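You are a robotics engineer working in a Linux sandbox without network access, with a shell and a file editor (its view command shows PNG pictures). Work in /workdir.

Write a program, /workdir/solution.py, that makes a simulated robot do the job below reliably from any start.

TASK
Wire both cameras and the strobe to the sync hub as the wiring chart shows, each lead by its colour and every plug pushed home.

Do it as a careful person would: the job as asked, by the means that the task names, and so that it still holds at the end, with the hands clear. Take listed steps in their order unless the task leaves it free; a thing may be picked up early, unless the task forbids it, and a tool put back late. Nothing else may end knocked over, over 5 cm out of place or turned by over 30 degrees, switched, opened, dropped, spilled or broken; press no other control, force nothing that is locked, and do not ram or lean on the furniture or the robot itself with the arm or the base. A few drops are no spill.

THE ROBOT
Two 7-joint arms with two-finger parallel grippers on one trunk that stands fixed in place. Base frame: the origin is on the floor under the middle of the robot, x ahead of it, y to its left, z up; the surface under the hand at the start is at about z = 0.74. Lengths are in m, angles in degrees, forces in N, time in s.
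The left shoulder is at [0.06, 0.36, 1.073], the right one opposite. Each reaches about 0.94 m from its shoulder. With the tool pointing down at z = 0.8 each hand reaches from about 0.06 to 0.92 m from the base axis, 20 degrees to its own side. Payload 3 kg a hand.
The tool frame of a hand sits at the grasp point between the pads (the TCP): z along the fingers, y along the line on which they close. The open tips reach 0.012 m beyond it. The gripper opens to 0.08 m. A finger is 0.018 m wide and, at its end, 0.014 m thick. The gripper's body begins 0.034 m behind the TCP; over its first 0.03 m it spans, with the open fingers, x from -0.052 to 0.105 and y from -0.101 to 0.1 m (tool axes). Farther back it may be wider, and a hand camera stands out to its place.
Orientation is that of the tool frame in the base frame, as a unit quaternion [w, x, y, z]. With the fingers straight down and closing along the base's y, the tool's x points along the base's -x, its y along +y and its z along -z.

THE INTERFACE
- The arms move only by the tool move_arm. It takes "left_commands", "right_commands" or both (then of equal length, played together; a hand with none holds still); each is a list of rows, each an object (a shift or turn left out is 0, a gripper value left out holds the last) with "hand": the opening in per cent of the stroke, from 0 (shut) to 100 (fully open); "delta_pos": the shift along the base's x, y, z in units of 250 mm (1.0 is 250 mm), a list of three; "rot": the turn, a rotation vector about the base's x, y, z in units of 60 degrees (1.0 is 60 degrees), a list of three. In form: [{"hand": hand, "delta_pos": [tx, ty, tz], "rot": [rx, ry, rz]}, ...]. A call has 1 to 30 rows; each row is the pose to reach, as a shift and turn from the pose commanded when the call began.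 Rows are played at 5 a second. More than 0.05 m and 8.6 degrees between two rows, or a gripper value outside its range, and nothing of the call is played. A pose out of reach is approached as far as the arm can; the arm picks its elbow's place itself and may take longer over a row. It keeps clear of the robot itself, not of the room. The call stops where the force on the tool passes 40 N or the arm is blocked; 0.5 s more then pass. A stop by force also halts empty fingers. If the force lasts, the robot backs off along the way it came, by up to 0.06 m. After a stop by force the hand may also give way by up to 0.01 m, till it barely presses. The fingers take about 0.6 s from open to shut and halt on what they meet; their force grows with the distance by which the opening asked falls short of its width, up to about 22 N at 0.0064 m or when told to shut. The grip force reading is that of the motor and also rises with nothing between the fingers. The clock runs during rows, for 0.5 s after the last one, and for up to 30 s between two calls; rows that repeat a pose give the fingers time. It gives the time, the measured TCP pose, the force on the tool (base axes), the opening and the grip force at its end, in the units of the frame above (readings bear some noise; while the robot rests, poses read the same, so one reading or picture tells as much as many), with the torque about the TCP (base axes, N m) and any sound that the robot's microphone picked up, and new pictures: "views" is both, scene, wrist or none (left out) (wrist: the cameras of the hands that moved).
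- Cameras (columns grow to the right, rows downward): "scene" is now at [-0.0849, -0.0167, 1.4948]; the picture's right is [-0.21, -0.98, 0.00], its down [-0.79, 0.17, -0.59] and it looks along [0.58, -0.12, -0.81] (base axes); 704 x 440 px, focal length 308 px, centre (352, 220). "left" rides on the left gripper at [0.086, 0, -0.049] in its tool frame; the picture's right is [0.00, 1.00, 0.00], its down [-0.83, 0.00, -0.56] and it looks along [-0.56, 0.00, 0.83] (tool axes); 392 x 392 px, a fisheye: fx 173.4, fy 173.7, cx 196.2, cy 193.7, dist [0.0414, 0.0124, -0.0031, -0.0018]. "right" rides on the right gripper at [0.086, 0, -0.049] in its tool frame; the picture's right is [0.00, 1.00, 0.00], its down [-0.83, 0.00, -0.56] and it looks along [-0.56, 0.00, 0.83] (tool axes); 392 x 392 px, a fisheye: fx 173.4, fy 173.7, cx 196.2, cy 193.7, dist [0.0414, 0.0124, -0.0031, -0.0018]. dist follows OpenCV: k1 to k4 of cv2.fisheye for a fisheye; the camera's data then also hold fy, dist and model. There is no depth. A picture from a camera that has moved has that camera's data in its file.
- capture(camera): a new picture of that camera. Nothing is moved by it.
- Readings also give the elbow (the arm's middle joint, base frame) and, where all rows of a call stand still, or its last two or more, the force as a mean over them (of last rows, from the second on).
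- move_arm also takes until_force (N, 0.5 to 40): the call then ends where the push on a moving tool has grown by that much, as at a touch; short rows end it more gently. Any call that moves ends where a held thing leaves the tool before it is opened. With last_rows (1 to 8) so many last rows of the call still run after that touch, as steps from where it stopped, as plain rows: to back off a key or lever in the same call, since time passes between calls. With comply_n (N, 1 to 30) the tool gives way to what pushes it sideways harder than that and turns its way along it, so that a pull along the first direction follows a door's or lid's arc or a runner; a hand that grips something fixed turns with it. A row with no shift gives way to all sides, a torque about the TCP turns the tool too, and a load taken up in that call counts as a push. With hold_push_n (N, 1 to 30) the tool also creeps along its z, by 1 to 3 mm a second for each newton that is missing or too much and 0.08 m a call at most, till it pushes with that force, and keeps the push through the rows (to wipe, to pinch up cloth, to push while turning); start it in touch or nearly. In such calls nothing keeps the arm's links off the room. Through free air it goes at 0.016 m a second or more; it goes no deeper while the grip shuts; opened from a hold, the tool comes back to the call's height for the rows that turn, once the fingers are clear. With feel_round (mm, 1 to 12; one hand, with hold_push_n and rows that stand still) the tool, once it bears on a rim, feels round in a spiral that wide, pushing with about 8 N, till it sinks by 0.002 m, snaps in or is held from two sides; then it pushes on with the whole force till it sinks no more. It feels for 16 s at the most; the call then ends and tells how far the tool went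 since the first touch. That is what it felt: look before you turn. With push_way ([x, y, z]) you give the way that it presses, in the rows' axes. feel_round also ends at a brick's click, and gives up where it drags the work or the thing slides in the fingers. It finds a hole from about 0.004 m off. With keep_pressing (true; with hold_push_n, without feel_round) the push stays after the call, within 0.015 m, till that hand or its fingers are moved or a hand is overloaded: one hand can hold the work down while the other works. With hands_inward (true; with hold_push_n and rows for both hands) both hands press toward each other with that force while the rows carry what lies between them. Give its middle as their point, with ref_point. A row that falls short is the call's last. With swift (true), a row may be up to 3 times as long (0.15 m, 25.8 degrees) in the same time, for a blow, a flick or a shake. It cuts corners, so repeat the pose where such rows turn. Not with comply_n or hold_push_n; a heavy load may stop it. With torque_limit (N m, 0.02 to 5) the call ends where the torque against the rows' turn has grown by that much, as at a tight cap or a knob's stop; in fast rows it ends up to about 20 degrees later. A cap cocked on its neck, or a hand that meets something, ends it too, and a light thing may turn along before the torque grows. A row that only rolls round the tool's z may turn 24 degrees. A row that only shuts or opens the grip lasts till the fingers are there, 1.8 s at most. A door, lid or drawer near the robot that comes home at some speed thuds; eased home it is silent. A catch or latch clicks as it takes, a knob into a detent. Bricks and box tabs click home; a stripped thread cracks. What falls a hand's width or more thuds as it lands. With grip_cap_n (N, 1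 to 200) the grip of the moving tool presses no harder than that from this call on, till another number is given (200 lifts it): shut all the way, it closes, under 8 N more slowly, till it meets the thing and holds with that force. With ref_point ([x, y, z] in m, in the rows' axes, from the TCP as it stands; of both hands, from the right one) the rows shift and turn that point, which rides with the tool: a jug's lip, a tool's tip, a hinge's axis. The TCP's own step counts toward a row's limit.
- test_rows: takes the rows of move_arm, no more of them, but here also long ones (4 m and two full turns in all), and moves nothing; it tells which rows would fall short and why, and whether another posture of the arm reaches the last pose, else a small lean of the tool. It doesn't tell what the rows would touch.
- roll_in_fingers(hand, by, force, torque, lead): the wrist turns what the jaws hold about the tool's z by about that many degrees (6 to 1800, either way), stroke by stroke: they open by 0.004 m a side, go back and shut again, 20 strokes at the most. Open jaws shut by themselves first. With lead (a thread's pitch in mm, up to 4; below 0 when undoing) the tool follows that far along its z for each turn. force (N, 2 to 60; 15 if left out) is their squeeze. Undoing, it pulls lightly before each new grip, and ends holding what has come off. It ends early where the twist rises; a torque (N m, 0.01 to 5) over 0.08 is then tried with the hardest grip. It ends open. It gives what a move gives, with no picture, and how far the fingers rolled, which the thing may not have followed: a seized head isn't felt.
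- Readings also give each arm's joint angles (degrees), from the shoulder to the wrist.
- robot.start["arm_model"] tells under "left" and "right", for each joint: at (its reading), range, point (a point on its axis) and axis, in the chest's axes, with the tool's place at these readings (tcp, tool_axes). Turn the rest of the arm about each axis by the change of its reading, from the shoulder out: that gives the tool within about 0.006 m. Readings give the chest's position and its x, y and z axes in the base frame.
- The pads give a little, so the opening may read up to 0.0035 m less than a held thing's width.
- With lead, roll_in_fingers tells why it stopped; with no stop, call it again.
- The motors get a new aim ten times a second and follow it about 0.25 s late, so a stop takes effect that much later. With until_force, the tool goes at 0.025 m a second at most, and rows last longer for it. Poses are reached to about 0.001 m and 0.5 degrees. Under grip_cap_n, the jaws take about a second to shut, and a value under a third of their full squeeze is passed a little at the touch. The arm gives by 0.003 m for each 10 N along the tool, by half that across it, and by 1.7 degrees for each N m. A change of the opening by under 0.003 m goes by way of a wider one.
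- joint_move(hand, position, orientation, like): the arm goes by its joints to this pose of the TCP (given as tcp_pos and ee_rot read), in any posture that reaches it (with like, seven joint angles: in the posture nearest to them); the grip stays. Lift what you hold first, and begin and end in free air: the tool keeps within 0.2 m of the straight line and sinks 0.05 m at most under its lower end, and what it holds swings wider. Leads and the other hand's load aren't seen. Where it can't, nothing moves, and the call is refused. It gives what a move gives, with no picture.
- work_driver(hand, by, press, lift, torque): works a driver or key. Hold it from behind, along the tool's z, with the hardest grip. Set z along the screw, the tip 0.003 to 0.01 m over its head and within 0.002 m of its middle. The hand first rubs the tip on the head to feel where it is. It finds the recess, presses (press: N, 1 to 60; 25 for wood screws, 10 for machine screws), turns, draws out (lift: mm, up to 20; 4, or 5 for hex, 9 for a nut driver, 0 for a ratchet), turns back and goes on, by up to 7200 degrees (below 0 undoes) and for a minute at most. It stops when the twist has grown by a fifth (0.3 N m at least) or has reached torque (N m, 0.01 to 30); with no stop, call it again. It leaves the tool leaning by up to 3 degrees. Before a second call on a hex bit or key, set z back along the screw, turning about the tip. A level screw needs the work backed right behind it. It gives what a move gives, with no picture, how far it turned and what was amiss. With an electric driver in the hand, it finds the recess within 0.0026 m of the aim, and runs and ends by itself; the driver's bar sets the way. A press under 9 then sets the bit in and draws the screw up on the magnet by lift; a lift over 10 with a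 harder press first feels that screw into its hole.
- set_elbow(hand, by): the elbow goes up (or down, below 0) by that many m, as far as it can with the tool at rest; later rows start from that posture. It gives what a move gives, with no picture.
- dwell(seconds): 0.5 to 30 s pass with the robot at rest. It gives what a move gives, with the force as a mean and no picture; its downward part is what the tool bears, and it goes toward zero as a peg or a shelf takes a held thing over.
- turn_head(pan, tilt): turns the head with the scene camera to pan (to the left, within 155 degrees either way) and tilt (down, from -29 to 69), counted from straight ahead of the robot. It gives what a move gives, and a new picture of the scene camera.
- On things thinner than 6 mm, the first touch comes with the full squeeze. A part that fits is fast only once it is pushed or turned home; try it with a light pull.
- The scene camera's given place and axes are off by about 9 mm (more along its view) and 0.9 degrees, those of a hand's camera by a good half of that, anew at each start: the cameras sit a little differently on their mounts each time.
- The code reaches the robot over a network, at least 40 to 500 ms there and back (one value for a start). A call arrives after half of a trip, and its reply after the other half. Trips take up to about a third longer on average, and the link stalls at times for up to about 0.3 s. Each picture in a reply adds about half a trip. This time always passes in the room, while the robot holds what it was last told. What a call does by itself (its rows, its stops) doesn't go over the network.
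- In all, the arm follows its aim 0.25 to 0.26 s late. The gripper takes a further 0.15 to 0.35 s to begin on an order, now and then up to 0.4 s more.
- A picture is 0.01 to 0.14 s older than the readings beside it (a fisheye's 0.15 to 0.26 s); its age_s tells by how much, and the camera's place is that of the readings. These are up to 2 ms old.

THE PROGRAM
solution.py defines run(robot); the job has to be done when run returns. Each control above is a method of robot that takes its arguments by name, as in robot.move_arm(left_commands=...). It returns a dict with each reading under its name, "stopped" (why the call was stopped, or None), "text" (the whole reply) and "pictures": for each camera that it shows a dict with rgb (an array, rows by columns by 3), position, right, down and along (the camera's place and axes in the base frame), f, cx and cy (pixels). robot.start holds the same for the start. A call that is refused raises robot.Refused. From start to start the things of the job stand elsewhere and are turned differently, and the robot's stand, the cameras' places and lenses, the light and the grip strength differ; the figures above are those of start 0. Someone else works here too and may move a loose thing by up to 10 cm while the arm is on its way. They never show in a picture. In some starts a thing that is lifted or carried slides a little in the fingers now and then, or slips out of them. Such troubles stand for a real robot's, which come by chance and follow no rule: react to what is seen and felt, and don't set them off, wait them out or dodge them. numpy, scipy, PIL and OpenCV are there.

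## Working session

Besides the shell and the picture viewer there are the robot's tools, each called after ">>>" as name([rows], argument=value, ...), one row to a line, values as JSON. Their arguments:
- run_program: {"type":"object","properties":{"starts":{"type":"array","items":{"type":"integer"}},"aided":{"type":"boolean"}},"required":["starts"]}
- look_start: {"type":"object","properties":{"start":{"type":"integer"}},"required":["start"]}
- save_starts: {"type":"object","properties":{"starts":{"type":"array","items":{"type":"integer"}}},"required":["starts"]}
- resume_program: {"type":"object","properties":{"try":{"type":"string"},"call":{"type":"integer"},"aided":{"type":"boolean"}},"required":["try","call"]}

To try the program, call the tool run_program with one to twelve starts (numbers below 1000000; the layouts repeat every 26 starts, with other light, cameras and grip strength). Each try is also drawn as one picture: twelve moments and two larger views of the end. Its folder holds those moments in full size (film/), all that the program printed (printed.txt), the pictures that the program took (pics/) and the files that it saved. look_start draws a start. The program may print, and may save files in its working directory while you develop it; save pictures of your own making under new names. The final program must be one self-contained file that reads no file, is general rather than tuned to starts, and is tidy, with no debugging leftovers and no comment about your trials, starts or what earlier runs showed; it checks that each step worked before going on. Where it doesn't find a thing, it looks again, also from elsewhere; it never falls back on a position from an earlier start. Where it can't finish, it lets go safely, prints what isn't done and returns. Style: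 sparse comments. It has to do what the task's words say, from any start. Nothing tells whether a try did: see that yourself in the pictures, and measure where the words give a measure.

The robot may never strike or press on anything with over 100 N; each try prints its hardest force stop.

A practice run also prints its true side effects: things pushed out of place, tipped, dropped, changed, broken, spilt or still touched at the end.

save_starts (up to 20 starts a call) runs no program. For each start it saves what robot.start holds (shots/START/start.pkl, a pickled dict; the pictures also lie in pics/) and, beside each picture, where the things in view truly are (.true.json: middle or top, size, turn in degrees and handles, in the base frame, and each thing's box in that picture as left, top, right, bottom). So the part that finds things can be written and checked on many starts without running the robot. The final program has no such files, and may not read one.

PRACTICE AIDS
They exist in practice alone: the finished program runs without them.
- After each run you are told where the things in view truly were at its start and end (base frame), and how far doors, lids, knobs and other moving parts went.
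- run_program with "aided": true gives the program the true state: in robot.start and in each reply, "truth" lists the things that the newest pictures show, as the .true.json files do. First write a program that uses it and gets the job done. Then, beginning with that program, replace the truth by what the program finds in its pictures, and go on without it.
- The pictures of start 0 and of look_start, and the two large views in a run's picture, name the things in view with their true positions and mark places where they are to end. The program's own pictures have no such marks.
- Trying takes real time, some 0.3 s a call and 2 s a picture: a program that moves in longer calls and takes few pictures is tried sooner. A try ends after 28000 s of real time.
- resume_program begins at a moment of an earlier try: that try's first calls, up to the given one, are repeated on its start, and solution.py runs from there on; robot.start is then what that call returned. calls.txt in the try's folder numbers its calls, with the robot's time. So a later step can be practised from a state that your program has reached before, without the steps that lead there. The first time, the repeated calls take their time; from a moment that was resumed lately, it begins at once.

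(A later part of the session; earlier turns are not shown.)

>>> run_program(starts=[100,101,102,103,104,105,106,107,108,109,110,111], aided=false)

```text
start 100: the program ran to its end; ended at 1190 s after 431 calls; force stops 0; side effects: none; picture: runs/033_start100/film.png
truly, at the start (base frame, m): red lead middle [0.368, 0.211, 0.743]; red plug middle [0.406, 0.38, 0.747], turned -13.0 degrees; red plug middle [0.331, 0.041, 0.747], turned 167.0 degrees; green lead middle [0.397, -0.008, 0.743]; green plug middle [0.412, 0.194, 0.746], turned -13.0 degrees; green plug middle [0.419, -0.21, 0.746], turned -174.0 degrees; white lead middle [0.524, 0.058, 0.743]; white plug middle [0.565, 0.239, 0.746], turned -18.0 degrees; white plug middle [0.508, -0.127, 0.746], turned 177.0 degrees; blue lead middle [0.556, -0.036, 0.743]; blue plug middle [0.574, 0.167, 0.747], turned -2.0 degrees; blue plug middle [0.54, -0.238, 0.747], turned 176.0 degrees; yellow lead middle [0.535, 0.167, 0.745]; yellow plug middle [0.519, 0.338, 0.746], turned -5.0 degrees; yellow plug middle [0.585, 0.001, 0.746], turned -163.0 degrees; wiring chart middle [0.84, 0.068, 0.873], turned -83.0 degrees
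truly, at the end (base frame, m): red lead middle [0.493, 0.26, 0.768]; red plug middle [0.582, 0.335, 0.78], turned -90.0 degrees; red plug middle [0.582, 0.189, 0.78], turned -91.0 degrees; green lead middle [0.494, -0.116, 0.763]; green plug middle [0.583, 0.008, 0.78], turned -90.0 degrees; green plug middle [0.583, -0.239, 0.78], turned -90.0 degrees; white lead middle [0.493, 0.0, 0.761]; white plug middle [0.581, 0.098, 0.78], turned -91.0 degrees; white plug middle [0.581, -0.097, 0.78], turned -90.0 degrees; blue lead middle [0.496, -0.073, 0.758]; blue plug middle [0.583, 0.053, 0.78], turned -90.0 degrees; blue plug middle [0.583, -0.195, 0.78], turned -90.0 degrees; yellow lead middle [0.494, 0.219, 0.769]; yellow plug middle [0.583, 0.291, 0.78], turned 89.0 degrees; yellow plug middle [0.583, 0.143, 0.78], turned 90.0 degrees; knurled nut middle [0.385, 0.51, 0.748], turned 90.0 degrees
truly, parts that move: tag box left front ear turns from 90 (shut) to 0 (open) degrees: -0 at the start, -0 to -0 on the way, -0 at the end
A blue plug is in its socket.
A blue plug is in its socket.
A white plug is in its socket.
A white plug is in its socket.
A yellow plug is in its socket.
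A yellow plug is in its socket.
A green plug is in its socket.
A green plug is in its socket.
A red plug is in its socket.
A red plug is in its socket.
All five leads are wired.

start 101: the program ran to its end; ended at 890 s after 332 calls; force stops 0; side effects: none; picture: runs/033_start101/film.png
truly, at the start (base frame, m): red lead middle [0.39, 0.11, 0.743]; red plug middle [0.405, 0.283, 0.747], turned -5.0 degrees; red plug middle [0.375, -0.063, 0.747], turned 175.0 degrees; green lead middle [0.407, -0.085, 0.743]; green plug middle [0.432, 0.118, 0.746], turned -7.0 degrees; green plug middle [0.383, -0.287, 0.746], turned 173.0 degrees; white lead middle [0.474, -0.036, 0.743]; white plug middle [0.474, 0.151, 0.746], turned 0.0 degrees; white plug middle [0.471, -0.222, 0.746], turned 180.0 degrees; blue lead middle [0.521, -0.131, 0.743]; blue plug middle [0.51, 0.073, 0.747], turned 3.0 degrees; blue plug middle [0.531, -0.334, 0.747], turned -177.0 degrees; yellow lead middle [0.561, 0.05, 0.743]; yellow plug middle [0.538, 0.222, 0.746], turned 8.0 degrees; yellow plug middle [0.586, -0.123, 0.746], turned -172.0 degrees; lens middle [0.515, 0.455, 0.759], turned 90.0 degrees
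truly, at the end (base frame, m): red lead middle [0.544, 0.209, 0.766]; red plug middle [0.632, 0.285, 0.78], turned -89.0 degrees; red plug middle [0.632, 0.138, 0.78], turned -90.0 degrees; green lead middle [0.544, -0.168, 0.764]; green plug middle [0.633, -0.042, 0.78], turned -89.0 degrees; green plug middle [0.633, -0.289, 0.78], turned -90.0 degrees; white lead middle [0.544, -0.052, 0.762]; white plug middle [0.631, 0.048, 0.78], turned -91.0 degrees; white plug middle [0.631, -0.147, 0.78], turned -89.0 degrees; blue lead middle [0.545, -0.122, 0.761]; blue plug middle [0.632, 0.003, 0.78], turned -90.0 degrees; blue plug middle [0.633, -0.245, 0.78], turned -90.0 degrees; yellow lead middle [0.544, 0.164, 0.765]; yellow plug middle [0.633, 0.241, 0.78], turned -91.0 degrees; yellow plug middle [0.633, 0.093, 0.78], turned -90.0 degrees; diffuser cap middle [0.435, 0.54, 0.746], turned 90.0 degrees
A blue plug is in its socket.
A blue plug is in its socket.
A yellow plug is in its socket.
A yellow plug is in its socket.
A white plug is in its socket.
A white plug is in its socket.
A green plug is in its socket.
A green plug is in its socket.
A red plug is in its socket.
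A red plug is in its socket.
All five leads are wired.

start 102: the program ran to its end; ended at 1498 s after 560 calls; force stops 0; side effects: none; picture: runs/033_start102/film.png
truly, at the start (base frame, m): red lead middle [0.293, -0.049, 0.743]; red plug middle [0.31, 0.123, 0.747], turned -5.0 degrees; red plug middle [0.277, -0.222, 0.747], turned 175.0 degrees; green lead middle [0.476, -0.242, 0.765]; green plug middle [0.572, -0.092, 0.834], turned 2.0 degrees; green plug middle [0.435, -0.433, 0.746], turned 170.0 degrees; white lead middle [0.494, 0.044, 0.743]; white plug middle [0.479, 0.23, 0.746], turned 0.0 degrees; white plug middle [0.524, -0.14, 0.746], turned -172.0 degrees; blue lead middle [0.453, -0.136, 0.743]; blue plug middle [0.448, 0.067, 0.747], turned 2.0 degrees; blue plug middle [0.459, -0.339, 0.747], turned -177.0 degrees; yellow lead middle [0.5, -0.011, 0.744]; yellow plug middle [0.536, 0.159, 0.746], turned -10.0 degrees; yellow plug middle [0.461, -0.18, 0.746], turned 166.0 degrees; wiring chart middle [0.812, 0.082, 0.873], turned -90.0 degrees
truly, at the end (base frame, m): red lead middle [0.444, 0.159, 0.767]; red plug middle [0.532, 0.235, 0.78], turned -90.0 degrees; red plug middle [0.533, 0.088, 0.78], turned -90.0 degrees; green lead middle [0.446, -0.213, 0.762]; green plug middle [0.533, -0.092, 0.78], turned 90.0 degrees; green plug middle [0.533, -0.339, 0.78], turned 90.0 degrees; white lead middle [0.443, -0.095, 0.762]; white plug middle [0.531, -0.002, 0.78], turned -91.0 degrees; white plug middle [0.531, -0.197, 0.78], turned 86.0 degrees; blue lead middle [0.445, -0.172, 0.76]; blue plug middle [0.533, -0.047, 0.78], turned -90.0 degrees; blue plug middle [0.533, -0.295, 0.78], turned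 -90.0 degrees; yellow lead middle [0.444, 0.115, 0.765]; yellow plug middle [0.533, 0.191, 0.78], turned -90.0 degrees; yellow plug middle [0.533, 0.043, 0.78], turned -90.0 degrees; camera module middle [0.415, 0.485, 0.761], turned -76.0 degrees
A white plug is in its socket.
Setback: the white plug was gripped too high.
A white plug is in its socket.
A blue plug is in its socket.
A blue plug is in its socket.
A green plug is in its socket.
A green plug is in its socket.
A yellow plug is in its socket.
A yellow plug is in its socket.
A red plug is in its socket.
A red plug is in its socket.
All five leads are wired.

start 103: the program ran to its end; ended at 1004 s after 406 calls; force stops 0; side effects: none; picture: runs/033_start103/film.png
truly, at the start (base frame, m): red lead middle [0.385, 0.066, 0.743]; red plug middle [0.409, 0.238, 0.747], turned -8.0 degrees; red plug middle [0.362, -0.106, 0.747], turned 172.0 degrees; green lead middle [0.333, -0.099, 0.743]; green plug middle [0.323, 0.105, 0.746], turned 3.0 degrees; green plug middle [0.343, -0.302, 0.746], turned -177.0 degrees; white lead middle [0.442, -0.16, 0.744]; white plug middle [0.411, 0.022, 0.746], turned -3.0 degrees; white plug middle [0.505, -0.336, 0.746], turned -160.0 degrees; blue lead middle [0.472, -0.112, 0.743]; blue plug middle [0.502, 0.089, 0.747], turned -13.0 degrees; blue plug middle [0.439, -0.313, 0.747], turned 171.0 degrees; yellow lead middle [0.491, -0.012, 0.743]; yellow plug middle [0.485, 0.162, 0.746], turned -1.0 degrees; yellow plug middle [0.496, -0.186, 0.746], turned -180.0 degrees; wiring chart middle [0.848, -0.014, 0.873], turned -97.0 degrees
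truly, at the end (base frame, m): red lead middle [0.494, 0.16, 0.765]; red plug middle [0.582, 0.235, 0.78], turned -90.0 degrees; red plug middle [0.583, 0.088, 0.78], turned -90.0 degrees; green lead middle [0.493, -0.217, 0.763]; green plug middle [0.583, -0.092, 0.78], turned -90.0 degrees; green plug middle [0.583, -0.339, 0.78], turned -91.0 degrees; white lead middle [0.493, -0.102, 0.761]; white plug middle [0.581, -0.002, 0.78], turned -90.0 degrees; white plug middle [0.581, -0.197, 0.78], turned -90.0 degrees; blue lead middle [0.495, -0.173, 0.76]; blue plug middle [0.583, -0.047, 0.78], turned -90.0 degrees; blue plug middle [0.582, -0.295, 0.78], turned -90.0 degrees; yellow lead middle [0.495, 0.118, 0.764]; yellow plug middle [0.583, 0.191, 0.78], turned -90.0 degrees; yellow plug middle [0.583, 0.043, 0.78], turned -90.0 degrees; diffuser cap middle [0.385, 0.49, 0.746], turned 90.0 degrees
A yellow plug is in its socket.
Setback: the yellow plug was gripped too high.
A yellow plug is in its socket.
A blue plug is in its socket.
A blue plug is in its socket.
A white plug is in its socket.
A white plug is in its socket.
A red plug is in its socket.
A red plug is in its socket.
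A green plug is in its socket.
A green plug is in its socket.
All five leads are wired.

start 104: the program ran to its end; ended at 1599 s after 650 calls; force stops 0; side effects: none; picture: runs/033_start104/film.png
truly, at the start (base frame, m): red lead middle [0.305, -0.132, 0.743]; red plug middle [0.294, 0.041, 0.747], turned 4.0 degrees; red plug middle [0.316, -0.305, 0.747], turned -176.0 degrees; green lead middle [0.434, -0.247, 0.744]; green plug middle [0.507, -0.057, 0.746], turned -22.0 degrees; green plug middle [0.382, -0.443, 0.746], turned 165.0 degrees; white lead middle [0.421, -0.067, 0.744]; white plug middle [0.371, 0.112, 0.746], turned 16.0 degrees; white plug middle [0.496, -0.236, 0.747], turned -147.0 degrees; blue lead middle [0.451, -0.217, 0.743]; blue plug middle [0.421, -0.02, 0.747], turned -9.0 degrees; blue plug middle [0.497, -0.415, 0.747], turned -174.0 degrees; yellow lead middle [0.441, 0.007, 0.744]; yellow plug middle [0.464, 0.179, 0.746], turned -6.0 degrees; yellow plug middle [0.387, -0.157, 0.746], turned 151.0 degrees; wiring chart middle [0.749, -0.148, 0.873], turned -90.0 degrees
truly, at the end (base frame, m): red lead middle [0.444, 0.109, 0.768]; red plug middle [0.532, 0.185, 0.78], turned -90.0 degrees; red plug middle [0.533, 0.038, 0.78], turned -90.0 degrees; green lead middle [0.444, -0.266, 0.759]; green plug middle [0.533, -0.142, 0.78], turned -91.0 degrees; green plug middle [0.533, -0.389, 0.78], turned -90.0 degrees; white lead middle [0.447, -0.141, 0.761]; white plug middle [0.531, -0.052, 0.78], turned 89.0 degrees; white plug middle [0.531, -0.247, 0.779], turned 92.0 degrees; blue lead middle [0.447, -0.225, 0.759]; blue plug middle [0.533, -0.097, 0.78], turned -90.0 degrees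; blue plug middle [0.533, -0.345, 0.78], turned -91.0 degrees; yellow lead middle [0.444, 0.068, 0.767]; yellow plug middle [0.533, 0.141, 0.78], turned 91.0 degrees; yellow plug middle [0.533, -0.007, 0.78], turned 89.0 degrees; motion logger middle [0.385, -0.57, 0.748], turned -10.0 degrees
A yellow plug is in its socket.
A yellow plug is in its socket.
A red plug is in its socket.
A red plug is in its socket.
A white plug is in its socket.
A white plug is in its socket.
Setback: something is in the way at the green plug.
Setback: the fingers do not hold just the green cable.
A blue plug is in its socket.
A blue plug is in its socket.
Setback: the green plug was gripped too high.
A green plug is in its socket.
A green plug is in its socket.
All five leads are wired.

start 105: the program ran to its end; ended at 1068 s after 427 calls; force stops 0; side effects: none; picture: runs/033_start105/film.png
truly, at the start (base frame, m): red lead middle [0.454, 0.106, 0.743]; red plug middle [0.441, 0.279, 0.747], turned 4.0 degrees; red plug middle [0.467, -0.067, 0.747], turned -176.0 degrees; green lead middle [0.534, -0.237, 0.743]; green plug middle [0.509, -0.035, 0.746], turned 7.0 degrees; green plug middle [0.562, -0.439, 0.746], turned -173.0 degrees; white lead middle [0.548, -0.053, 0.745]; white plug middle [0.551, 0.128, 0.746], turned 12.0 degrees; white plug middle [0.544, -0.234, 0.747], turned -164.0 degrees; blue lead middle [0.544, -0.036, 0.743]; blue plug middle [0.477, 0.154, 0.747], turned 9.0 degrees; blue plug middle [0.611, -0.227, 0.747], turned -172.0 degrees; yellow lead middle [0.591, 0.072, 0.743]; yellow plug middle [0.576, 0.245, 0.746], turned 5.0 degrees; yellow plug middle [0.607, -0.101, 0.746], turned -175.0 degrees; lens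 middle [0.565, 0.405, 0.759], turned 90.0 degrees
truly, at the end (base frame, m): red lead middle [0.594, 0.159, 0.766]; red plug middle [0.682, 0.235, 0.78], turned -90.0 degrees; red plug middle [0.682, 0.088, 0.78], turned -90.0 degrees; green lead middle [0.594, -0.216, 0.763]; green plug middle [0.683, -0.092, 0.78], turned -90.0 degrees; green plug middle [0.683, -0.339, 0.78], turned -90.0 degrees; white lead middle [0.6, -0.108, 0.76]; white plug middle [0.681, -0.002, 0.78], turned -90.0 degrees; white plug middle [0.681, -0.197, 0.779], turned -88.0 degrees; blue lead middle [0.595, -0.169, 0.76]; blue plug middle [0.683, -0.047, 0.78], turned -90.0 degrees; blue plug middle [0.683, -0.295, 0.78], turned -90.0 degrees; yellow lead middle [0.594, 0.114, 0.765]; yellow plug middle [0.683, 0.191, 0.78], turned -90.0 degrees; yellow plug middle [0.683, 0.043, 0.78], turned -90.0 degrees; diffuser cap middle [0.485, 0.49, 0.746], turned 90.0 degrees
A yellow plug is in its socket.
A yellow plug is in its socket.
A red plug is in its socket.
A red plug is in its socket.
A white plug is in its socket.
A white plug is in its socket.
A blue plug is in its socket.
A blue plug is in its socket.
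A green plug is in its socket.
A green plug is in its socket.
All five leads are wired.

start 106: the program ran to its end; ended at 1089 s after 427 calls; force stops 0; side effects: none; picture: runs/033_start106/film.png
truly, at the start (base frame, m): red lead middle [0.369, 0.003, 0.743]; red plug middle [0.376, 0.176, 0.747], turned -2.0 degrees; red plug middle [0.362, -0.17, 0.747], turned 178.0 degrees; green lead middle [0.513, -0.157, 0.745]; green plug middle [0.58, 0.034, 0.746], turned -26.0 degrees; green plug middle [0.504, -0.356, 0.746], turned -170.0 degrees; white lead middle [0.462, 0.029, 0.743]; white plug middle [0.487, 0.214, 0.746], turned -8.0 degrees; white plug middle [0.441, -0.157, 0.746], turned 173.0 degrees; blue lead middle [0.523, -0.071, 0.743]; blue plug middle [0.522, 0.131, 0.747], turned -9.0 degrees; blue plug middle [0.555, -0.271, 0.747], turned -172.0 degrees; yellow lead middle [0.544, 0.12, 0.743]; yellow plug middle [0.54, 0.294, 0.746], turned -1.0 degrees; yellow plug middle [0.567, -0.052, 0.746], turned -171.0 degrees; wiring chart middle [0.822, 0.082, 0.873], turned -77.0 degrees
truly, at the end (base frame, m): red lead middle [0.494, 0.209, 0.765]; red plug middle [0.583, 0.285, 0.78], turned -90.0 degrees; red plug middle [0.582, 0.138, 0.78], turned -90.0 degrees; green lead middle [0.495, -0.168, 0.76]; green plug middle [0.583, -0.042, 0.78], turned -89.0 degrees; green plug middle [0.583, -0.289, 0.78], turned -90.0 degrees; white lead middle [0.493, -0.053, 0.763]; white plug middle [0.581, 0.048, 0.78], turned -91.0 degrees; white plug middle [0.581, -0.147, 0.78], turned -89.0 degrees; blue lead middle [0.497, -0.125, 0.759]; blue plug middle [0.583, 0.003, 0.78], turned -90.0 degrees; blue plug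 middle [0.583, -0.245, 0.78], turned -90.0 degrees; yellow lead middle [0.498, 0.156, 0.768]; yellow plug middle [0.583, 0.241, 0.78], turned -90.0 degrees; yellow plug middle [0.583, 0.093, 0.78], turned -91.0 degrees; diffuser cap middle [0.385, 0.54, 0.746], turned 90.0 degrees
A red plug is in its socket.
A red plug is in its socket.
A yellow plug is in its socket.
A yellow plug is in its socket.
A blue plug is in its socket.
A blue plug is in its socket.
A green plug is in its socket.
A green plug is in its socket.
A white plug is in its socket.
A white plug is in its socket.
All five leads are wired.

start 107: the program ran to its end; ended at 1175 s after 468 calls; force stops 0; side effects: none; picture: runs/033_start107/film.png
truly, at the start (base frame, m): red lead middle [0.378, 0.202, 0.745]; red plug middle [0.386, 0.375, 0.747], turned -4.0 degrees; red plug middle [0.351, 0.032, 0.748], turned 161.0 degrees; green lead middle [0.361, -0.048, 0.744]; green plug middle [0.365, 0.156, 0.746], turned 1.0 degrees; green plug middle [0.359, -0.252, 0.746], turned -179.0 degrees; white lead middle [0.471, 0.085, 0.743]; white plug middle [0.433, 0.268, 0.746], turned 12.0 degrees; white plug middle [0.508, -0.098, 0.746], turned -168.0 degrees; blue lead middle [0.374, 0.016, 0.743]; blue plug middle [0.317, 0.21, 0.747], turned 13.0 degrees; blue plug middle [0.424, -0.181, 0.747], turned -166.0 degrees; yellow lead middle [0.52, 0.201, 0.743]; yellow plug middle [0.526, 0.375, 0.746], turned -2.0 degrees; yellow plug middle [0.516, 0.028, 0.746], turned 178.0 degrees; wiring chart middle [0.73, -0.03, 0.873], turned -86.0 degrees
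truly, at the end (base frame, m): red lead middle [0.444, 0.259, 0.766]; red plug middle [0.532, 0.335, 0.78], turned -90.0 degrees; red plug middle [0.532, 0.188, 0.78], turned -90.0 degrees; green lead middle [0.452, -0.125, 0.766]; green plug middle [0.533, 0.008, 0.78], turned -90.0 degrees; green plug middle [0.533, -0.239, 0.78], turned -90.0 degrees; white lead middle [0.456, 0.025, 0.766]; white plug middle [0.531, 0.098, 0.78], turned -91.0 degrees; white plug middle [0.531, -0.097, 0.78], turned -102.0 degrees; blue lead middle [0.444, -0.072, 0.764]; blue plug middle [0.532, 0.053, 0.78], turned -90.0 degrees; blue plug middle [0.533, -0.195, 0.78], turned -90.0 degrees; yellow lead middle [0.445, 0.215, 0.763]; yellow plug middle [0.533, 0.291, 0.78], turned -90.0 degrees; yellow plug middle [0.533, 0.143, 0.78], turned -90.0 degrees; lens middle [0.415, 0.505, 0.759], turned 90.0 degrees
truly, parts that move: tag box left inner wall turns from 90 (shut) to 0 (open) degrees: 0 at the start, 0 to 0 on the way, 0 at the end
A yellow plug is in its socket.
A yellow plug is in its socket.
A white plug is in its socket.
Setback: the white plug was gripped too high.
A white plug is in its socket.
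A red plug is in its socket.
A red plug is in its socket.
A green plug is in its socket.
A green plug is in its socket.
A blue plug is in its socket.
A blue plug is in its socket.
All five leads are wired.

start 108: the program ran to its end; ended at 2527 s after 960 calls; force stops 0; side effects: none; picture: runs/033_start108/film.png
truly, at the start (base frame, m): red lead middle [0.429, 0.057, 0.743]; red plug middle [0.458, 0.228, 0.747], turned -9.0 degrees; red plug middle [0.4, -0.114, 0.747], turned 170.0 degrees; green lead middle [0.426, -0.057, 0.744]; green plug middle [0.437, 0.147, 0.746], turned -4.0 degrees; green plug middle [0.416, -0.261, 0.746], turned 177.0 degrees; white lead middle [0.546, -0.125, 0.743]; white plug middle [0.549, 0.056, 0.746], turned 13.0 degrees; white plug middle [0.493, -0.303, 0.746], turned 162.0 degrees; blue lead middle [0.541, -0.121, 0.744]; blue plug middle [0.526, 0.081, 0.747], turned -5.0 degrees; blue plug middle [0.562, -0.322, 0.747], turned 176.0 degrees; yellow lead middle [0.613, -0.026, 0.743]; yellow plug middle [0.625, 0.148, 0.746], turned -2.0 degrees; yellow plug middle [0.602, -0.199, 0.746], turned 176.0 degrees; lens middle [0.515, 0.405, 0.759], turned 90.0 degrees
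truly, at the end (base frame, m): red lead middle [0.544, 0.159, 0.765]; red plug middle [0.632, 0.235, 0.78], turned -90.0 degrees; red plug middle [0.633, 0.088, 0.78], turned -90.0 degrees; green lead middle [0.543, -0.216, 0.764]; green plug middle [0.633, -0.092, 0.78], turned -90.0 degrees; green plug middle [0.632, -0.339, 0.78], turned -90.0 degrees; white lead middle [0.544, -0.103, 0.759]; white plug middle [0.63, -0.002, 0.78], turned -88.0 degrees; white plug middle [0.631, -0.197, 0.78], turned -90.0 degrees; blue lead middle [0.544, -0.173, 0.762]; blue plug middle [0.632, -0.047, 0.78], turned -89.0 degrees; blue plug middle [0.633, -0.295, 0.78], turned -90.0 degrees; yellow lead middle [0.53, 0.036, 0.768]; yellow plug middle [0.606, -0.022, 0.746], turned 67.0 degrees; yellow plug middle [0.633, 0.043, 0.78], turned -90.0 degrees; diffuser cap middle [0.435, 0.49, 0.746], turned 90.0 degrees
seen.
Setback: the yellow plug is not clearly seen.
Setback: the yellow plug is not clearly seen.
A blue plug is in its socket.
A blue plug is in its socket.
Setback: the yellow plug is not clearly seen.
A green plug is in its socket.
A green plug is in its socket.
A red plug is in its socket.
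A red plug is in its socket.
Setback: the yellow plug is not clearly seen.
Setback: the yellow plug is not clearly seen.
Setback: the yellow plug is not clearly seen.
Setback: the yellow plug is not clearly seen.
Setback: the yellow plug is not clearly seen.
Setback: the yellow plug is not clearly seen.
Setback: the yellow plug is not clearly seen.
Setback: the yellow plug is not clearly seen.
Setback: the yellow plug is not clearly seen.
Setback: the yellow plug is not clearly seen.
Setback: the yellow plug is not clearly seen.
Setback: the yellow plug is not clearly seen.
Setback: the yellow plug is not clearly seen.
Setback: the yellow plug is not clearly seen.
Setback: the yellow plug is not clearly seen.
Setback: the yellow plug is not clearly seen.
Setback: the yellow plug is not clearly seen.
Setback: the yellow plug is not clearly seen.
Setback: the yellow plug is not clearly seen.
Setback: the yellow plug is not clearly seen.
Setback: the yellow plug is not clearly seen.
Setback: the yellow plug is not clearly seen.
Setback: the yellow plug is not clearly seen.
Setback: the yellow plug is not clearly seen.
Setback: the yellow plug is not clearly seen.
Setback: the yellow plug is not clearly seen.
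Setback: the yellow plug is not clearly seen.
Setback: the yellow plug is not clearly seen.
Setback: the yellow plug is not clearly seen.
Setback: the yellow plug is not clearly seen.
Setback: the yellow plug is not clearly seen.
Setback: the yellow plug is not clearly seen.
Setback: the yellow plug is not clearly seen.
Setback: the yellow plug is not clearly seen.
Setback: the yellow plug is not clearly seen.
Setback: the yellow plug is not clearly seen.
Setback: the yellow plug is not clearly seen.
Setback: the yellow plug is not clearly seen.
Setback: the yellow plug is not clearly seen.
Setback: the yellow plug is not clearly seen.
Setback: the yellow plug is not clearly seen.
Setback: the yellow plug is not clearly seen.
Setback: the yellow plug is not clearly seen.
Setback: the yellow plug is not clearly seen.
Setback: the yellow plug is not clearly seen.
Setback: the yellow plug is not clearly seen.
Giving up: the job takes too many steps.
Not wired: yellow.

start 109: the program ran to its end; ended at 1607 s after 629 calls; force stops 2, the hardest at 40 N; side effects: none; picture: runs/033_start109/film.png
truly, at the start (base frame, m): red lead middle [0.501, 0.088, 0.743]; red plug middle [0.533, 0.258, 0.747], turned -9.0 degrees; red plug middle [0.464, -0.081, 0.747], turned 172.0 degrees; green lead middle [0.487, -0.089, 0.744]; green plug middle [0.461, 0.112, 0.746], turned 11.0 degrees; green plug middle [0.496, -0.293, 0.746], turned -177.0 degrees; white lead middle [0.656, 0.057, 0.743]; white plug middle [0.65, 0.244, 0.746], turned 0.0 degrees; white plug middle [0.663, -0.13, 0.746], turned -178.0 degrees; blue lead middle [0.605, -0.173, 0.743]; blue plug middle [0.588, 0.03, 0.747], turned 5.0 degrees; blue plug middle [0.615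, -0.376, 0.747], turned -179.0 degrees; yellow lead middle [0.556, 0.022, 0.75]; yellow plug middle [0.671, 0.142, 0.746], turned -26.0 degrees; yellow plug middle [0.397, -0.033, 0.746], turned 91.0 degrees; lens middle [0.565, 0.405, 0.759], turned 90.0 degrees
truly, at the end (base frame, m): red lead middle [0.597, 0.155, 0.763]; red plug middle [0.682, 0.235, 0.78], turned -90.0 degrees; red plug middle [0.682, 0.088, 0.78], turned -90.0 degrees; green lead middle [0.595, -0.218, 0.76]; green plug middle [0.683, -0.092, 0.78], turned -90.0 degrees; green plug middle [0.683, -0.339, 0.78], turned -90.0 degrees; white lead middle [0.594, -0.099, 0.763]; white plug middle [0.681, -0.002, 0.78], turned -90.0 degrees; white plug middle [0.681, -0.197, 0.78], turned -91.0 degrees; blue lead middle [0.595, -0.172, 0.761]; blue plug middle [0.683, -0.047, 0.78], turned -90.0 degrees; blue plug middle [0.683, -0.295, 0.78], turned -90.0 degrees; yellow lead middle [0.665, 0.127, 0.768]; yellow plug middle [0.683, 0.191, 0.78], turned -90.0 degrees; yellow plug middle [0.683, 0.043, 0.78], turned 90.0 degrees; diffuser cap middle [0.485, 0.49, 0.746], turned 90.0 degrees
Setback: the fingers do not hold just the yellow cable.
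A yellow plug is in its socket.
Setback: the fingers do not hold just the yellow cable.
Setback: the fingers do not hold just the yellow cable.
Setback: the fingers do not hold just the yellow cable.
A yellow plug is in its socket.
A red plug is in its socket.
Setback: the red plug was gripped too high.
A red plug is in its socket.
A green plug is in its socket.
A green plug is in its socket.
A blue plug is in its socket.
A blue plug is in its socket.
A white plug is in its socket.
A white plug is in its socket.
All five leads are wired.

start 110: the program ran to its end; ended at 1098 s after 412 calls; force stops 0; side effects: none; picture: runs/033_start110/film.png
truly, at the start (base frame, m): red lead middle [0.289, -0.088, 0.743]; red plug middle [0.296, 0.085, 0.747], turned -2.0 degrees; red plug middle [0.282, -0.261, 0.747], turned 178.0 degrees; green lead middle [0.36, -0.183, 0.744]; green plug middle [0.375, 0.021, 0.746], turned 0.0 degrees; green plug middle [0.351, -0.386, 0.746], turned 177.0 degrees; white lead middle [0.346, 0.026, 0.743]; white plug middle [0.31, 0.209, 0.746], turned 9.0 degrees; white plug middle [0.388, -0.155, 0.746], turned -171.0 degrees; blue lead middle [0.454, -0.208, 0.743]; blue plug middle [0.419, -0.008, 0.747], turned 7.0 degrees; blue plug middle [0.489, -0.409, 0.747], turned -170.0 degrees; yellow lead middle [0.444, -0.023, 0.744]; yellow plug middle [0.45, 0.151, 0.746], turned -2.0 degrees; yellow plug middle [0.427, -0.196, 0.746], turned 173.0 degrees; wiring chart middle [0.774, 0.055, 0.873], turned -82.0 degrees
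truly, at the end (base frame, m): red lead middle [0.444, 0.159, 0.766]; red plug middle [0.532, 0.235, 0.78], turned -90.0 degrees; red plug middle [0.532, 0.088, 0.78], turned -90.0 degrees; green lead middle [0.445, -0.217, 0.762]; green plug middle [0.533, -0.092, 0.78], turned -90.0 degrees; green plug middle [0.533, -0.339, 0.78], turned -91.0 degrees; white lead middle [0.443, -0.101, 0.764]; white plug middle [0.531, -0.002, 0.78], turned -90.0 degrees; white plug middle [0.531, -0.197, 0.78], turned -90.0 degrees; blue lead middle [0.445, -0.171, 0.759]; blue plug middle [0.533, -0.047, 0.78], turned -90.0 degrees; blue plug middle [0.532, -0.294, 0.78], turned -91.0 degrees; yellow lead middle [0.445, 0.115, 0.764]; yellow plug middle [0.533, 0.191, 0.78], turned -90.0 degrees; yellow plug middle [0.533, 0.043, 0.78], turned -91.0 degrees; camera module middle [0.415, 0.485, 0.761], turned -76.0 degrees
A yellow plug is in its socket.
A yellow plug is in its socket.
A blue plug is in its socket.
A blue plug is in its socket.
A green plug is in its socket.
A green plug is in its socket.
A white plug is in its socket.
A white plug is in its socket.
A red plug is in its socket.
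A red plug is in its socket.
All five leads are wired.

start 111: the program ran to its end; ended at 1158 s after 426 calls; force stops 0; side effects: none; picture: runs/033_start111/film.png
truly, at the start (base frame, m): red lead middle [0.321, 0.042, 0.743]; red plug middle [0.336, 0.215, 0.747], turned -5.0 degrees; red plug middle [0.306, -0.13, 0.747], turned 175.0 degrees; green lead middle [0.416, -0.099, 0.743]; green plug middle [0.41, 0.105, 0.746], turned 2.0 degrees; green plug middle [0.423, -0.303, 0.746], turned -178.0 degrees; white lead middle [0.443, 0.029, 0.744]; white plug middle [0.402, 0.209, 0.746], turned 17.0 degrees; white plug middle [0.439, -0.156, 0.746], turned 171.0 degrees; blue lead middle [0.507, -0.094, 0.743]; blue plug middle [0.501, 0.109, 0.747], turned 2.0 degrees; blue plug middle [0.514, -0.297, 0.747], turned -177.0 degrees; yellow lead middle [0.442, 0.126, 0.743]; yellow plug middle [0.423, 0.299, 0.746], turned 6.0 degrees; yellow plug middle [0.446, -0.048, 0.746], turned 177.0 degrees; wiring chart middle [0.745, 0.143, 0.873], turned -84.0 degrees
truly, at the end (base frame, m): red lead middle [0.444, 0.26, 0.765]; red plug middle [0.532, 0.335, 0.78], turned -90.0 degrees; red plug middle [0.532, 0.189, 0.78], turned -90.0 degrees; green lead middle [0.443, -0.116, 0.766]; green plug middle [0.533, 0.008, 0.78], turned -91.0 degrees; green plug middle [0.533, -0.239, 0.78], turned -90.0 degrees; white lead middle [0.444, 0.003, 0.765]; white plug middle [0.531, 0.098, 0.78], turned 90.0 degrees; white plug middle [0.531, -0.097, 0.78], turned 90.0 degrees; blue lead middle [0.445, -0.072, 0.76]; blue plug middle [0.533, 0.053, 0.78], turned -90.0 degrees; blue plug middle [0.533, -0.195, 0.78], turned -90.0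 degrees; yellow lead middle [0.444, 0.212, 0.771]; yellow plug middle [0.533, 0.291, 0.78], turned 90.0 degrees; yellow plug middle [0.533, 0.143, 0.78], turned 90.0 degrees; lens middle [0.415, 0.505, 0.759], turned 90.0 degrees
truly, parts that move: tag box left wall top turns from 90 (shut) to 0 (open) degrees: 0 at the start, 0 to 0 on the way, 0 at the end; tag box left inner wall turns from 90 (shut) to 0 (open) degrees: 0 at the start, 0 to 0 on the way, 0 at the end
A red plug is in its socket.
A red plug is in its socket.
A yellow plug is in its socket.
A yellow plug is in its socket.
A blue plug is in its socket.
A blue plug is in its socket.
A white plug is in its socket.
A white plug is in its socket.
A green plug is in its socket.
A green plug is in its socket.
All five leads are wired.
```

View /workdir/runs/033_start108/film.png

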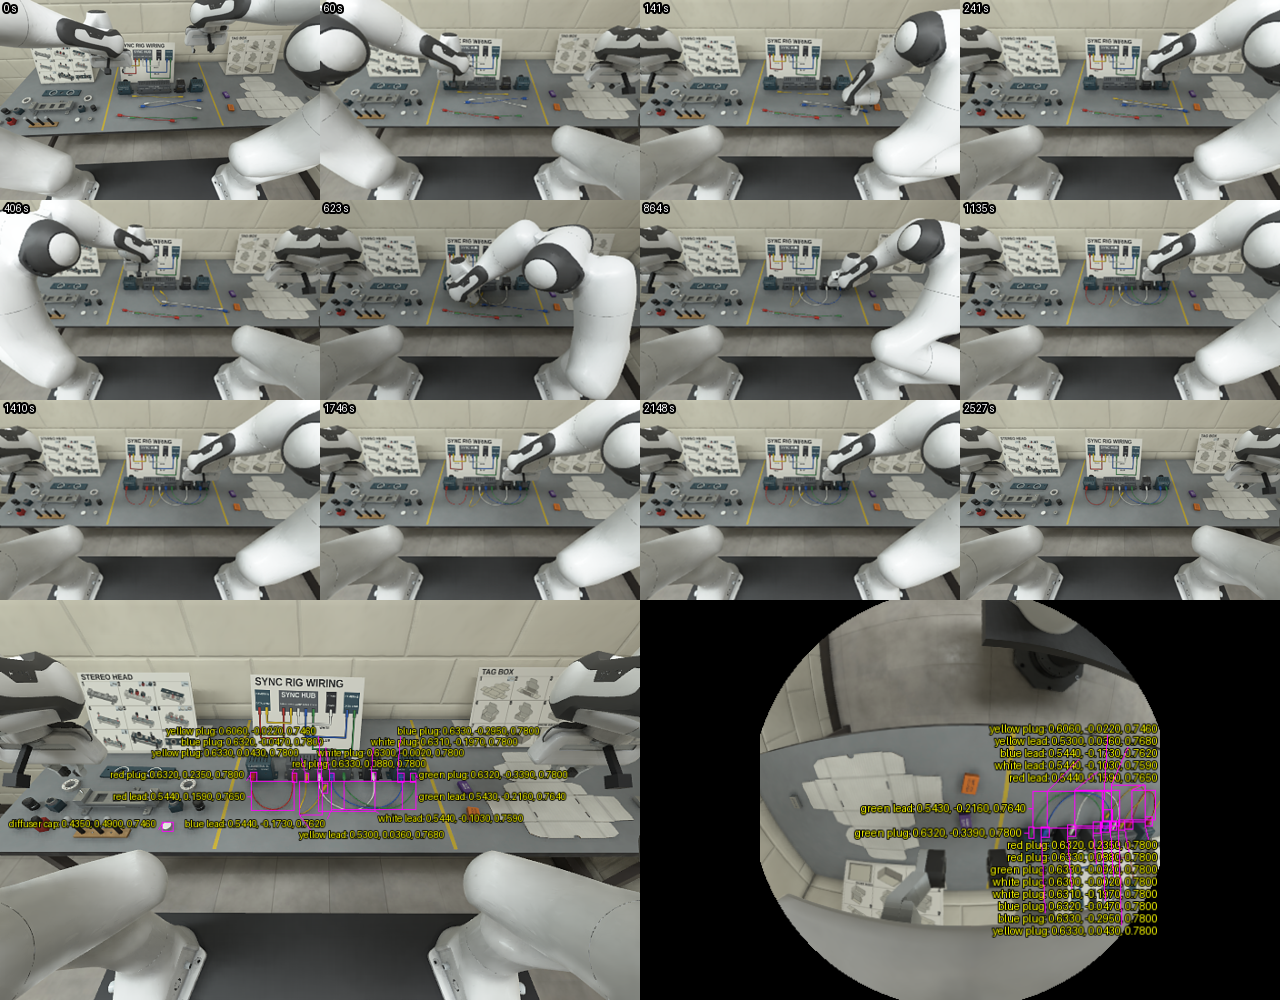

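```bash
cd /workdir && head -30 runs/033_start108/printed.txt; ls runs/033_start108; ls runs/033_start108/pics | wc -l; cat src/c_leads.py
```

```text
A yellow plug is in its socket.
A white plug is in its socket.
Setback: the yellow plug is not clearly seen.
A white plug is in its socket.
Setback: the yellow plug is not clearly seen.
Setback: the yellow plug is not clearly seen.
Setback: the yellow plug is not clearly seen.
Setback: the yellow plug is not clearly seen.
Setback: the yellow plug is not clearly seen.
Setback: the yellow plug is not clearly seen.
A blue plug is in its socket.
A blue plug is in its socket.
Setback: the yellow plug is not clearly seen.
A green plug is in its socket.
A green plug is in its socket.
A red plug is in its socket.
A red plug is in its socket.
Setback: the yellow plug is not clearly seen.
Setback: the yellow plug is not clearly seen.
Setback: the yellow plug is not clearly seen.
Setback: the yellow plug is not clearly seen.
Setback: the yellow plug is not clearly seen.
Setback: the yellow plug is not clearly seen.
Setback: the yellow plug is not clearly seen.
Setback: the yellow plug is not clearly seen.
Setback: the yellow plug is not clearly seen.
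Setback: the yellow plug is not clearly seen.
Setback: the yellow plug is not clearly seen.
Setback: the yellow plug is not clearly seen.
Setback: the yellow plug is not clearly seen.
calls.txt
film
film.png
pics
printed.txt
solution.py
578


# Seeing the leads

class Plug(namedtuple("Plug", "colour point heading pitch score", defaults=(0.0, 1.0))):
    """point is the middle of the plug's body; pitch is positive with the tip up."""

    @property
    def axes(self):
        return turn(Z, self.heading) @ turn(Y, -self.pitch)


def support(points):
    """The height of the bench or device under points."""
    x, y = points[..., 0], points[..., 1]
    in_row = (x > -0.002) & (x < DEVICE_DEPTH)
    return DEVICE_HEIGHT * in_row * sum((y > start - 0.003) & (y < end + 0.003) for start, end in DEVICES)


def colour_shares(rgb, grey):
    """How much of each lead's colour the pixels hold, given the picture's neutral colour; white is left at 0."""
    level = rgb / grey
    chroma = level / (level.mean(axis=-1, keepdims=True) + 0.02)
    u, v = chroma @ [2, -1, -1] / 6 ** 0.5, chroma @ [0, 1, -1] / 2 ** 0.5
    hue, saturation = np.degrees(np.arctan2(v, u)), np.hypot(u, v)
    lit = ramp(level.mean(axis=-1), 0.15, 0.3)
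    shares = [0 * lit if lead.hue is None else
              ramp(saturation / lead.saturation, 0.15, 0.85) * ramp(np.abs(wrap(hue - lead.hue)), 20, 10) * lit
              for lead in LEADS.values()]
    return np.stack(shares, axis=-1), saturation


class Sighting:
    """A hand camera's view with the share of each lead's colour in its pixels."""

    def __init__(self, view, tapes=()):
        self.view = view
        rgb = blur(view.picture["rgb"], 0.5)
        bench = grid(np.arange(BENCH_EDGE + 0.01, -0.02, 0.005), np.arange(-0.42, 0.32, 0.005))
        near = view.sees(bench) & (np.linalg.norm(bench - view.position, axis=2) < 0.35)
        if near.sum() < 50:
            raise Trouble("the bench is not in view")
        grey = np.median(view.sample(bench)[near], axis=0)
        self.shares, saturation = colour_shares(rgb, grey)
        self.light = light = (rgb / grey).mean(axis=2)
        around = cv2.medianBlur(np.uint8(np.clip(100 * np.where(light < 0.4, 0.8, light), 0, 255)), 51) / 100
        self.shares[..., list(LEADS).index("white")] = ramp(light / around, 1.08, 1.38) * ramp(saturation, 0.2, 0.1)
        taped = np.zeros(light.shape, np.uint8)
        for y in tapes:
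            along = np.linspace(BENCH_EDGE, 0.2, 50)
            border = [[x, y - 0.0085, 0] for x in along] + [[x, y + 0.0085, 0] for x in along[::-1]]
            cv2.fillPoly(taped, [np.int32(8 * view.project(border))], 1, shift=3)
        self.taped = taped > 0

    def evidence(self, colour):
        """Above 0 where a plug of this colour shows, about 0 where it could be hidden, else below."""
        own = self.shares[..., list(LEADS).index(colour)]
        evidence = own - 0.5 + 0.4 * np.minimum(self.shares.sum(axis=2) - own, 1)
        return np.where(self.taped & (colour == "yellow"), 0, evidence)


@lru_cache(maxsize=None)
def plug_patterns(colour):
    """For every 10 degrees, 2 mm filters for a thick patch with a cable behind it and nothing ahead."""
    half = 500 * LEADS[colour].width
    zones = [(1.0, -14, 14, 2.5, half), (-0.5, -14, 14, half + 3, half + 8), (-0.4, 17, 29, 0, half),
             (-0.4, -34, -19, 5.5, 10), (0.35, -34, -16, 0, 2.5)]
    offsets = grid(*2 * [np.arange(-36.75, 37, 0.5)])
    patterns = []
    for heading in range(0, 360, 10):
        along, across = offsets @ direction(heading), np.abs(offsets @ direction(heading + 90))
        masks = [(weight, (along > a) & (along < b) & (across > c) & (across < d)) for weight, a, b, c, d in zones]
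        fine = sum(weight * mask / mask.sum() for weight, mask in masks)
        patterns.append(np.float32(fine.reshape(37, 4, 37, 4).sum(axis=(1, 3))))
    return patterns


class Map:
    """The leads' colours on a level millimetre grid, each point from the nearest sighting."""

    def __init__(self, sightings, low=(-0.34, -0.5), high=(0.03, 0.39), height=0.006):
        self.low, self.height = np.array(low[:2]), height
        self.points = grid(np.arange(low[0], high[0], 0.001), np.arange(low[1], high[1], 0.001), height)
        x = self.points[..., 0]
        shares, taped, nearest = np.zeros(x.shape + (len(LEADS),), np.float32), 0 * x, np.inf + x
        for sighting in sightings:
            view = sighting.view
            distance = np.where(view.sees(self.points), np.linalg.norm(self.points - view.position, axis=2), np.inf)
            better, nearest = distance < nearest, np.minimum(distance, nearest)
            for index in range(len(LEADS)):
                shares[better, index] = view.sample(self.points, sighting.shares[..., index])[better]
            taped[better] = view.sample(self.points, sighting.taped)[better]
        shares[(support(self.points) > 0) != (height > DEVICE_HEIGHT)] = 0
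        self.layers = dict(zip(LEADS, shares.transpose(2, 0, 1).copy()))
        self.layers["white"][x < BENCH_EDGE + 0.006] = 0
        if taped.any():
            beside = ndimage.distance_transform_edt(taped > 0, return_distances=False, return_indices=True)
            self.layers["yellow"] = self.layers["yellow"][tuple(beside)]

    def add_tips(self, plugs):
        """Draw the plugs' metal tips, which have no colour, on a layer of their own."""
        self.layers["tips"] = np.zeros(self.points.shape[:2], np.float32)
        for plug in plugs:
            lead = LEADS[plug.colour]
            ends = plug.point + np.outer([PLUG_BODY / 2 + 0.003, PLUG_BODY / 2 + lead.tip], direction(plug.heading))
            start, end = np.int32((ends[:, :2] - self.low) / 0.001)[:, ::-1].tolist()
            cv2.line(self.layers["tips"], start, end, 1, round(700 * lead.width))

    def read(self, points, colours):
        """The share of any of these layers at points."""
        cells = np.moveaxis((np.asarray(points)[..., :2] - self.low) / 0.001, -1, 0)
        shares = [ndimage.map_coordinates(self.layers[colour], cells, order=1) for colour in colours]
        return np.minimum(sum(shares, 0 * cells[0]), 1)

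    def tapes(self):
        """The y of yellow lines that cross the whole bench."""
        on_bench = (self.points[:, 0, 0] > BENCH_EDGE + 0.03) & (self.points[:, 0, 0] < 0)
        labels, count = ndimage.label(np.percentile(self.layers["yellow"][on_bench], 25, axis=0) > 0.5)
        return [self.points[0, labels == label, 1].mean() for label in range(1, count + 1)]

    def plugs(self, colour, least=0.65):
        """The plugs of a colour, the likeliest first."""
        layer, points = blur(self.layers[colour], 0.6)[::2, ::2], self.points[::2, ::2]
        scores = [cv2.filter2D(layer, -1, pattern, borderType=cv2.BORDER_CONSTANT) for pattern in plug_patterns(colour)]
        best, which = np.max(scores, axis=0), np.argmax(scores, axis=0)
        plugs = []
        while best.max() > least:
            cell = np.unravel_index(best.argmax(), best.shape)
            plugs.append(Plug(colour, points[cell], wrap(10.0 * which[cell]), score=best[cell]))
            best[np.linalg.norm(points - points[cell], axis=2) < 0.035] = 0
        return plugs

    def trace(self, colour, ends):
        """A cable's course in 2 mm steps, from the first of its known ends (none, one or two) to the other end."""
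        points, own = self.points[::2, ::2].reshape(-1, 3), blur(self.layers[colour], 1)[::2, ::2]
        shows = np.flatnonzero(own > 0.35)
        if len(shows) < 30:
            return np.zeros((0, 3))
        covered = np.minimum(blur(sum(self.layers[other] for other in LEADS), 2)[::2, ::2], 0.5)
        toll = 1 / (0.02 + own + 0.3 * covered).ravel()
        first, second, length = grid_edges(own.shape)
        graph = sparse.csr_array((length * (toll[first] + toll[second]) / 2, (first, second)), shape=2 * [own.size])

        def spread(source):
            tolls, previous = sparse.csgraph.dijkstra(graph, directed=False, indices=source, return_predecessors=True)
            return shows[np.argmax(tolls[shows] * (tolls[shows] < 600))], previous

        cells = [shows[np.linalg.norm(points[shows, :2] - end[:2], axis=1).argmin()] for end in ends]
        cells = cells or [spread(own.argmax())[0]]
        farthest, previous = spread(cells[0])
        course = [cells[1] if len(cells) > 1 else farthest]
        while course[-1] != cells[0]:
            course.append(previous[course[-1]])
        return ndimage.gaussian_filter1d(points[course[::-1]], 2, axis=0, mode="nearest")

    def lies_under(self, courses, colour, other):
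        """Whether a cable is the one that is lost to sight where it meets another."""
        if min(len(courses[colour]), len(courses[other])) < 10:
            return False
        gaps = cdist(courses[colour], courses[other])
        shares = [self.read(courses[name], [name]) for name in (colour, other)]
        shares = [share / (np.median(share) + 0.01) for share in shares]
        meetings, count = ndimage.label(gaps < 0.006)
        for rows, columns in ndimage.find_objects(meetings, count):
            if shares[0][rows].min() < min(shares[1][columns].min() - 0.1, 0.45):
                return True
        return False


@lru_cache(maxsize=None)
def grid_edges(shape):
    """The pairs of neighbouring cells in a grid and their distances."""
    cells = np.arange(np.prod(shape)).reshape(shape)
    pairs = [(cells[:, :-1], cells[:, 1:], 1), (cells[:-1], cells[1:], 1),
             (cells[:-1, :-1], cells[1:, 1:], 2 ** 0.5), (cells[:-1, 1:], cells[1:, :-1], 2 ** 0.5)]
    edges = [(a.ravel(), b.ravel(), np.full(a.size, length)) for a, b, length in pairs]
    return [np.concatenate(column) for column in zip(*edges)]


def plug_outline(plug):
    """Corners of the plug's body and of its strain relief."""
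    lead = LEADS[plug.colour]
    circle = np.array([direction(angle)[:2] for angle in range(0, 360, 30)])
    section = circle if lead.width == lead.height else np.array(list(product((-1, 1), repeat=2)))
    parts = [(section * [lead.width, lead.height] / 2, PLUG_BODY / 2), (circle * 0.0035, -PLUG_BODY / 2 - PLUG_RELIEF)]
    return [plug.point + np.array([[x, *corner] for x in (-PLUG_BODY / 2, end) for corner in ring]) @ plug.axes.T
            for ring, end in parts]


def fit_plug(guess, sightings):
    """Fit a plug's outline to several sightings. Its score is how well the outline is filled."""
    zoom, size = 3, 45
    crops = []
    for sighting in sightings:
        middle, evidence = sighting.view.project(guess.point), np.float32(sighting.evidence(guess.colour))
        crop = cv2.getRectSubPix(evidence, (2 * size + 1, 2 * size + 1), tuple(middle))
        crops.append((sighting.view, middle - size - 0.5, cv2.resize(crop, None, fx=zoom, fy=zoom)))

    def posed(change):
        return guess._replace(point=guess.point + change[:3] / 1000, heading=guess.heading + 2 * change[3],
                              pitch=guess.pitch + 2 * change[4])

    def filling(plug):
        parts, means = plug_outline(plug), []
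        for view, corner, crop in crops:
            mask = np.zeros(crop.shape, np.uint8)
            for part in parts:
                hull = cv2.convexHull(np.int32(16 * (zoom * (view.project(part) - corner) - 0.5)))
                cv2.fillConvexPoly(mask, hull, 255, shift=4)
            means.append(cv2.mean(crop, mask)[0] * cv2.countNonZero(mask))
        return sum(means)

    def cost(change):
        plug = posed(change)
        gap = 1000 * (plug_outline(plug)[0][:, 2].min() - floor)
        return -filling(plug) / area + 0.01 * min(gap, 0) ** 2 + 0.001 * min(abs(gap), 3) + 0.0003 * abs(plug.pitch)

    area = sum(zoom ** 2 * cv2.contourArea(cv2.convexHull(np.float32(view.project(part))))
               for view, _, _ in crops for part in plug_outline(guess))
    floor, change = support(guess.point) * (guess.point[2] > DEVICE_HEIGHT), np.zeros(5)
    for stride in (3, 1.5):
        simplex = change + np.vstack([np.zeros(5), stride * np.eye(5)])
        change = minimize(cost, change, method="Nelder-Mead",
                          options={"initial_simplex": simplex, "xatol": 0.1, "fatol": 0.001}).x
    return posed(change)._replace(score=0.5 + filling(posed(change)) / area)


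def sight_plug(expected, sightings, radius=0.05):
    """Find a plug again in close views from two sides and measure its pose."""
    crossing, target, headings = np.zeros((3, 3)), np.zeros(3), []
    for sighting in sightings:
        reach = radius + 0.04
        nearby = Map([sighting], expected.point - reach, expected.point + reach, expected.point[2])
        found = [plug for plug in nearby.plugs(expected.colour, 0.6)
                 if np.linalg.norm(plug.point - expected.point) < radius]
        if not found:
            raise Trouble(f"the {expected.colour} plug is not where it seemed to be")
        ray = found[0].point - sighting.view.position
        across = np.eye(3) - np.outer(ray, ray) / (ray @ ray)
        crossing, target = crossing + across, target + across @ found[0].point
        headings.append((found[0].score, found[0].heading))
    point = np.linalg.solve(crossing, target)
    point[2] = max(point[2], LEADS[expected.colour].height / 2)
    plug = fit_plug(Plug(expected.colour, point, max(headings)[1]), sightings)
    if plug.score < 0.65:
        raise Trouble(f"the {expected.colour} plug is not clearly seen")
    return plug


def socket_plug(colour, y):
    return Plug(colour, np.array([-PLUG_BODY / 2, y, SOCKET_HEIGHT]), 0.0)


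def nearest_sighting(point, sightings):
    return min(sightings, key=lambda sighting: np.linalg.norm(sighting.view.position - point))


def shows_in_socket(colour, y, sightings):
    """Whether a plug of this colour is seen in the socket at y."""
    def strip(image, offset):
        points = grid(np.linspace(-0.026, -0.006, 8), y + offset + np.linspace(-0.003, 0.003, 3), SOCKET_HEIGHT + 0.003)
        return sighting.view.sample(points, image).mean()

    sighting = nearest_sighting(socket_plug(colour, y).point, sightings)
    if colour == "white":
        return strip(sighting.light, 0) > 1.5 * max(strip(sighting.light, offset) for offset in (-0.016, 0.016))
    return strip(sighting.shares[..., list(LEADS).index(colour)], 0) > 0.25


def lines_up(point, other, sightings):
    """Whether two points show at about the same place."""
    view = nearest_sighting(point, sightings).view
    return np.linalg.norm(view.project(point) - view.project(other)) < 12


def read_chart(picture, frame):
    """Each lead's sockets. The chart behind the devices draws them in their order, camera A on the left."""
    view = View(picture, frame)
    grey = np.median(view.sample(grid(np.linspace(-0.28, -0.02, 30), np.linspace(-0.4, 0.3, 60))), axis=(0, 1))
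    board = face_grid(0, 0.13, 0.42, 0.11, 0.001) + 0.22 * X
    rgb = view.sample(board)
    paper = ndimage.grey_closing((rgb / grey).mean(axis=2), size=21) > 1.15
    level = rgb / grey
    shares, _ = colour_shares(level ** 2 / (level.mean(axis=2, keepdims=True) + 1e-6), 1)
    places = {}
    for index, colour in enumerate(LEADS):
        ink = paper & (shares[..., index] > 0.3)
        places[colour] = np.median(board[ink][:, 1]) if ink.sum() > 100 else None
    sockets = {"white": LINKS["lamp"]}
    for kind, pair in (("data", ["red", "blue"]), ("sync", ["yellow", "green"])):
        if any(places[colour] is None for colour in pair):
            raise Trouble("the wiring chart cannot be read")
        right, left = sorted(pair, key=places.get)
        sockets.update({left: LINKS[f"{kind} A"], right: LINKS[f"{kind} B"]})
    return sockets
```

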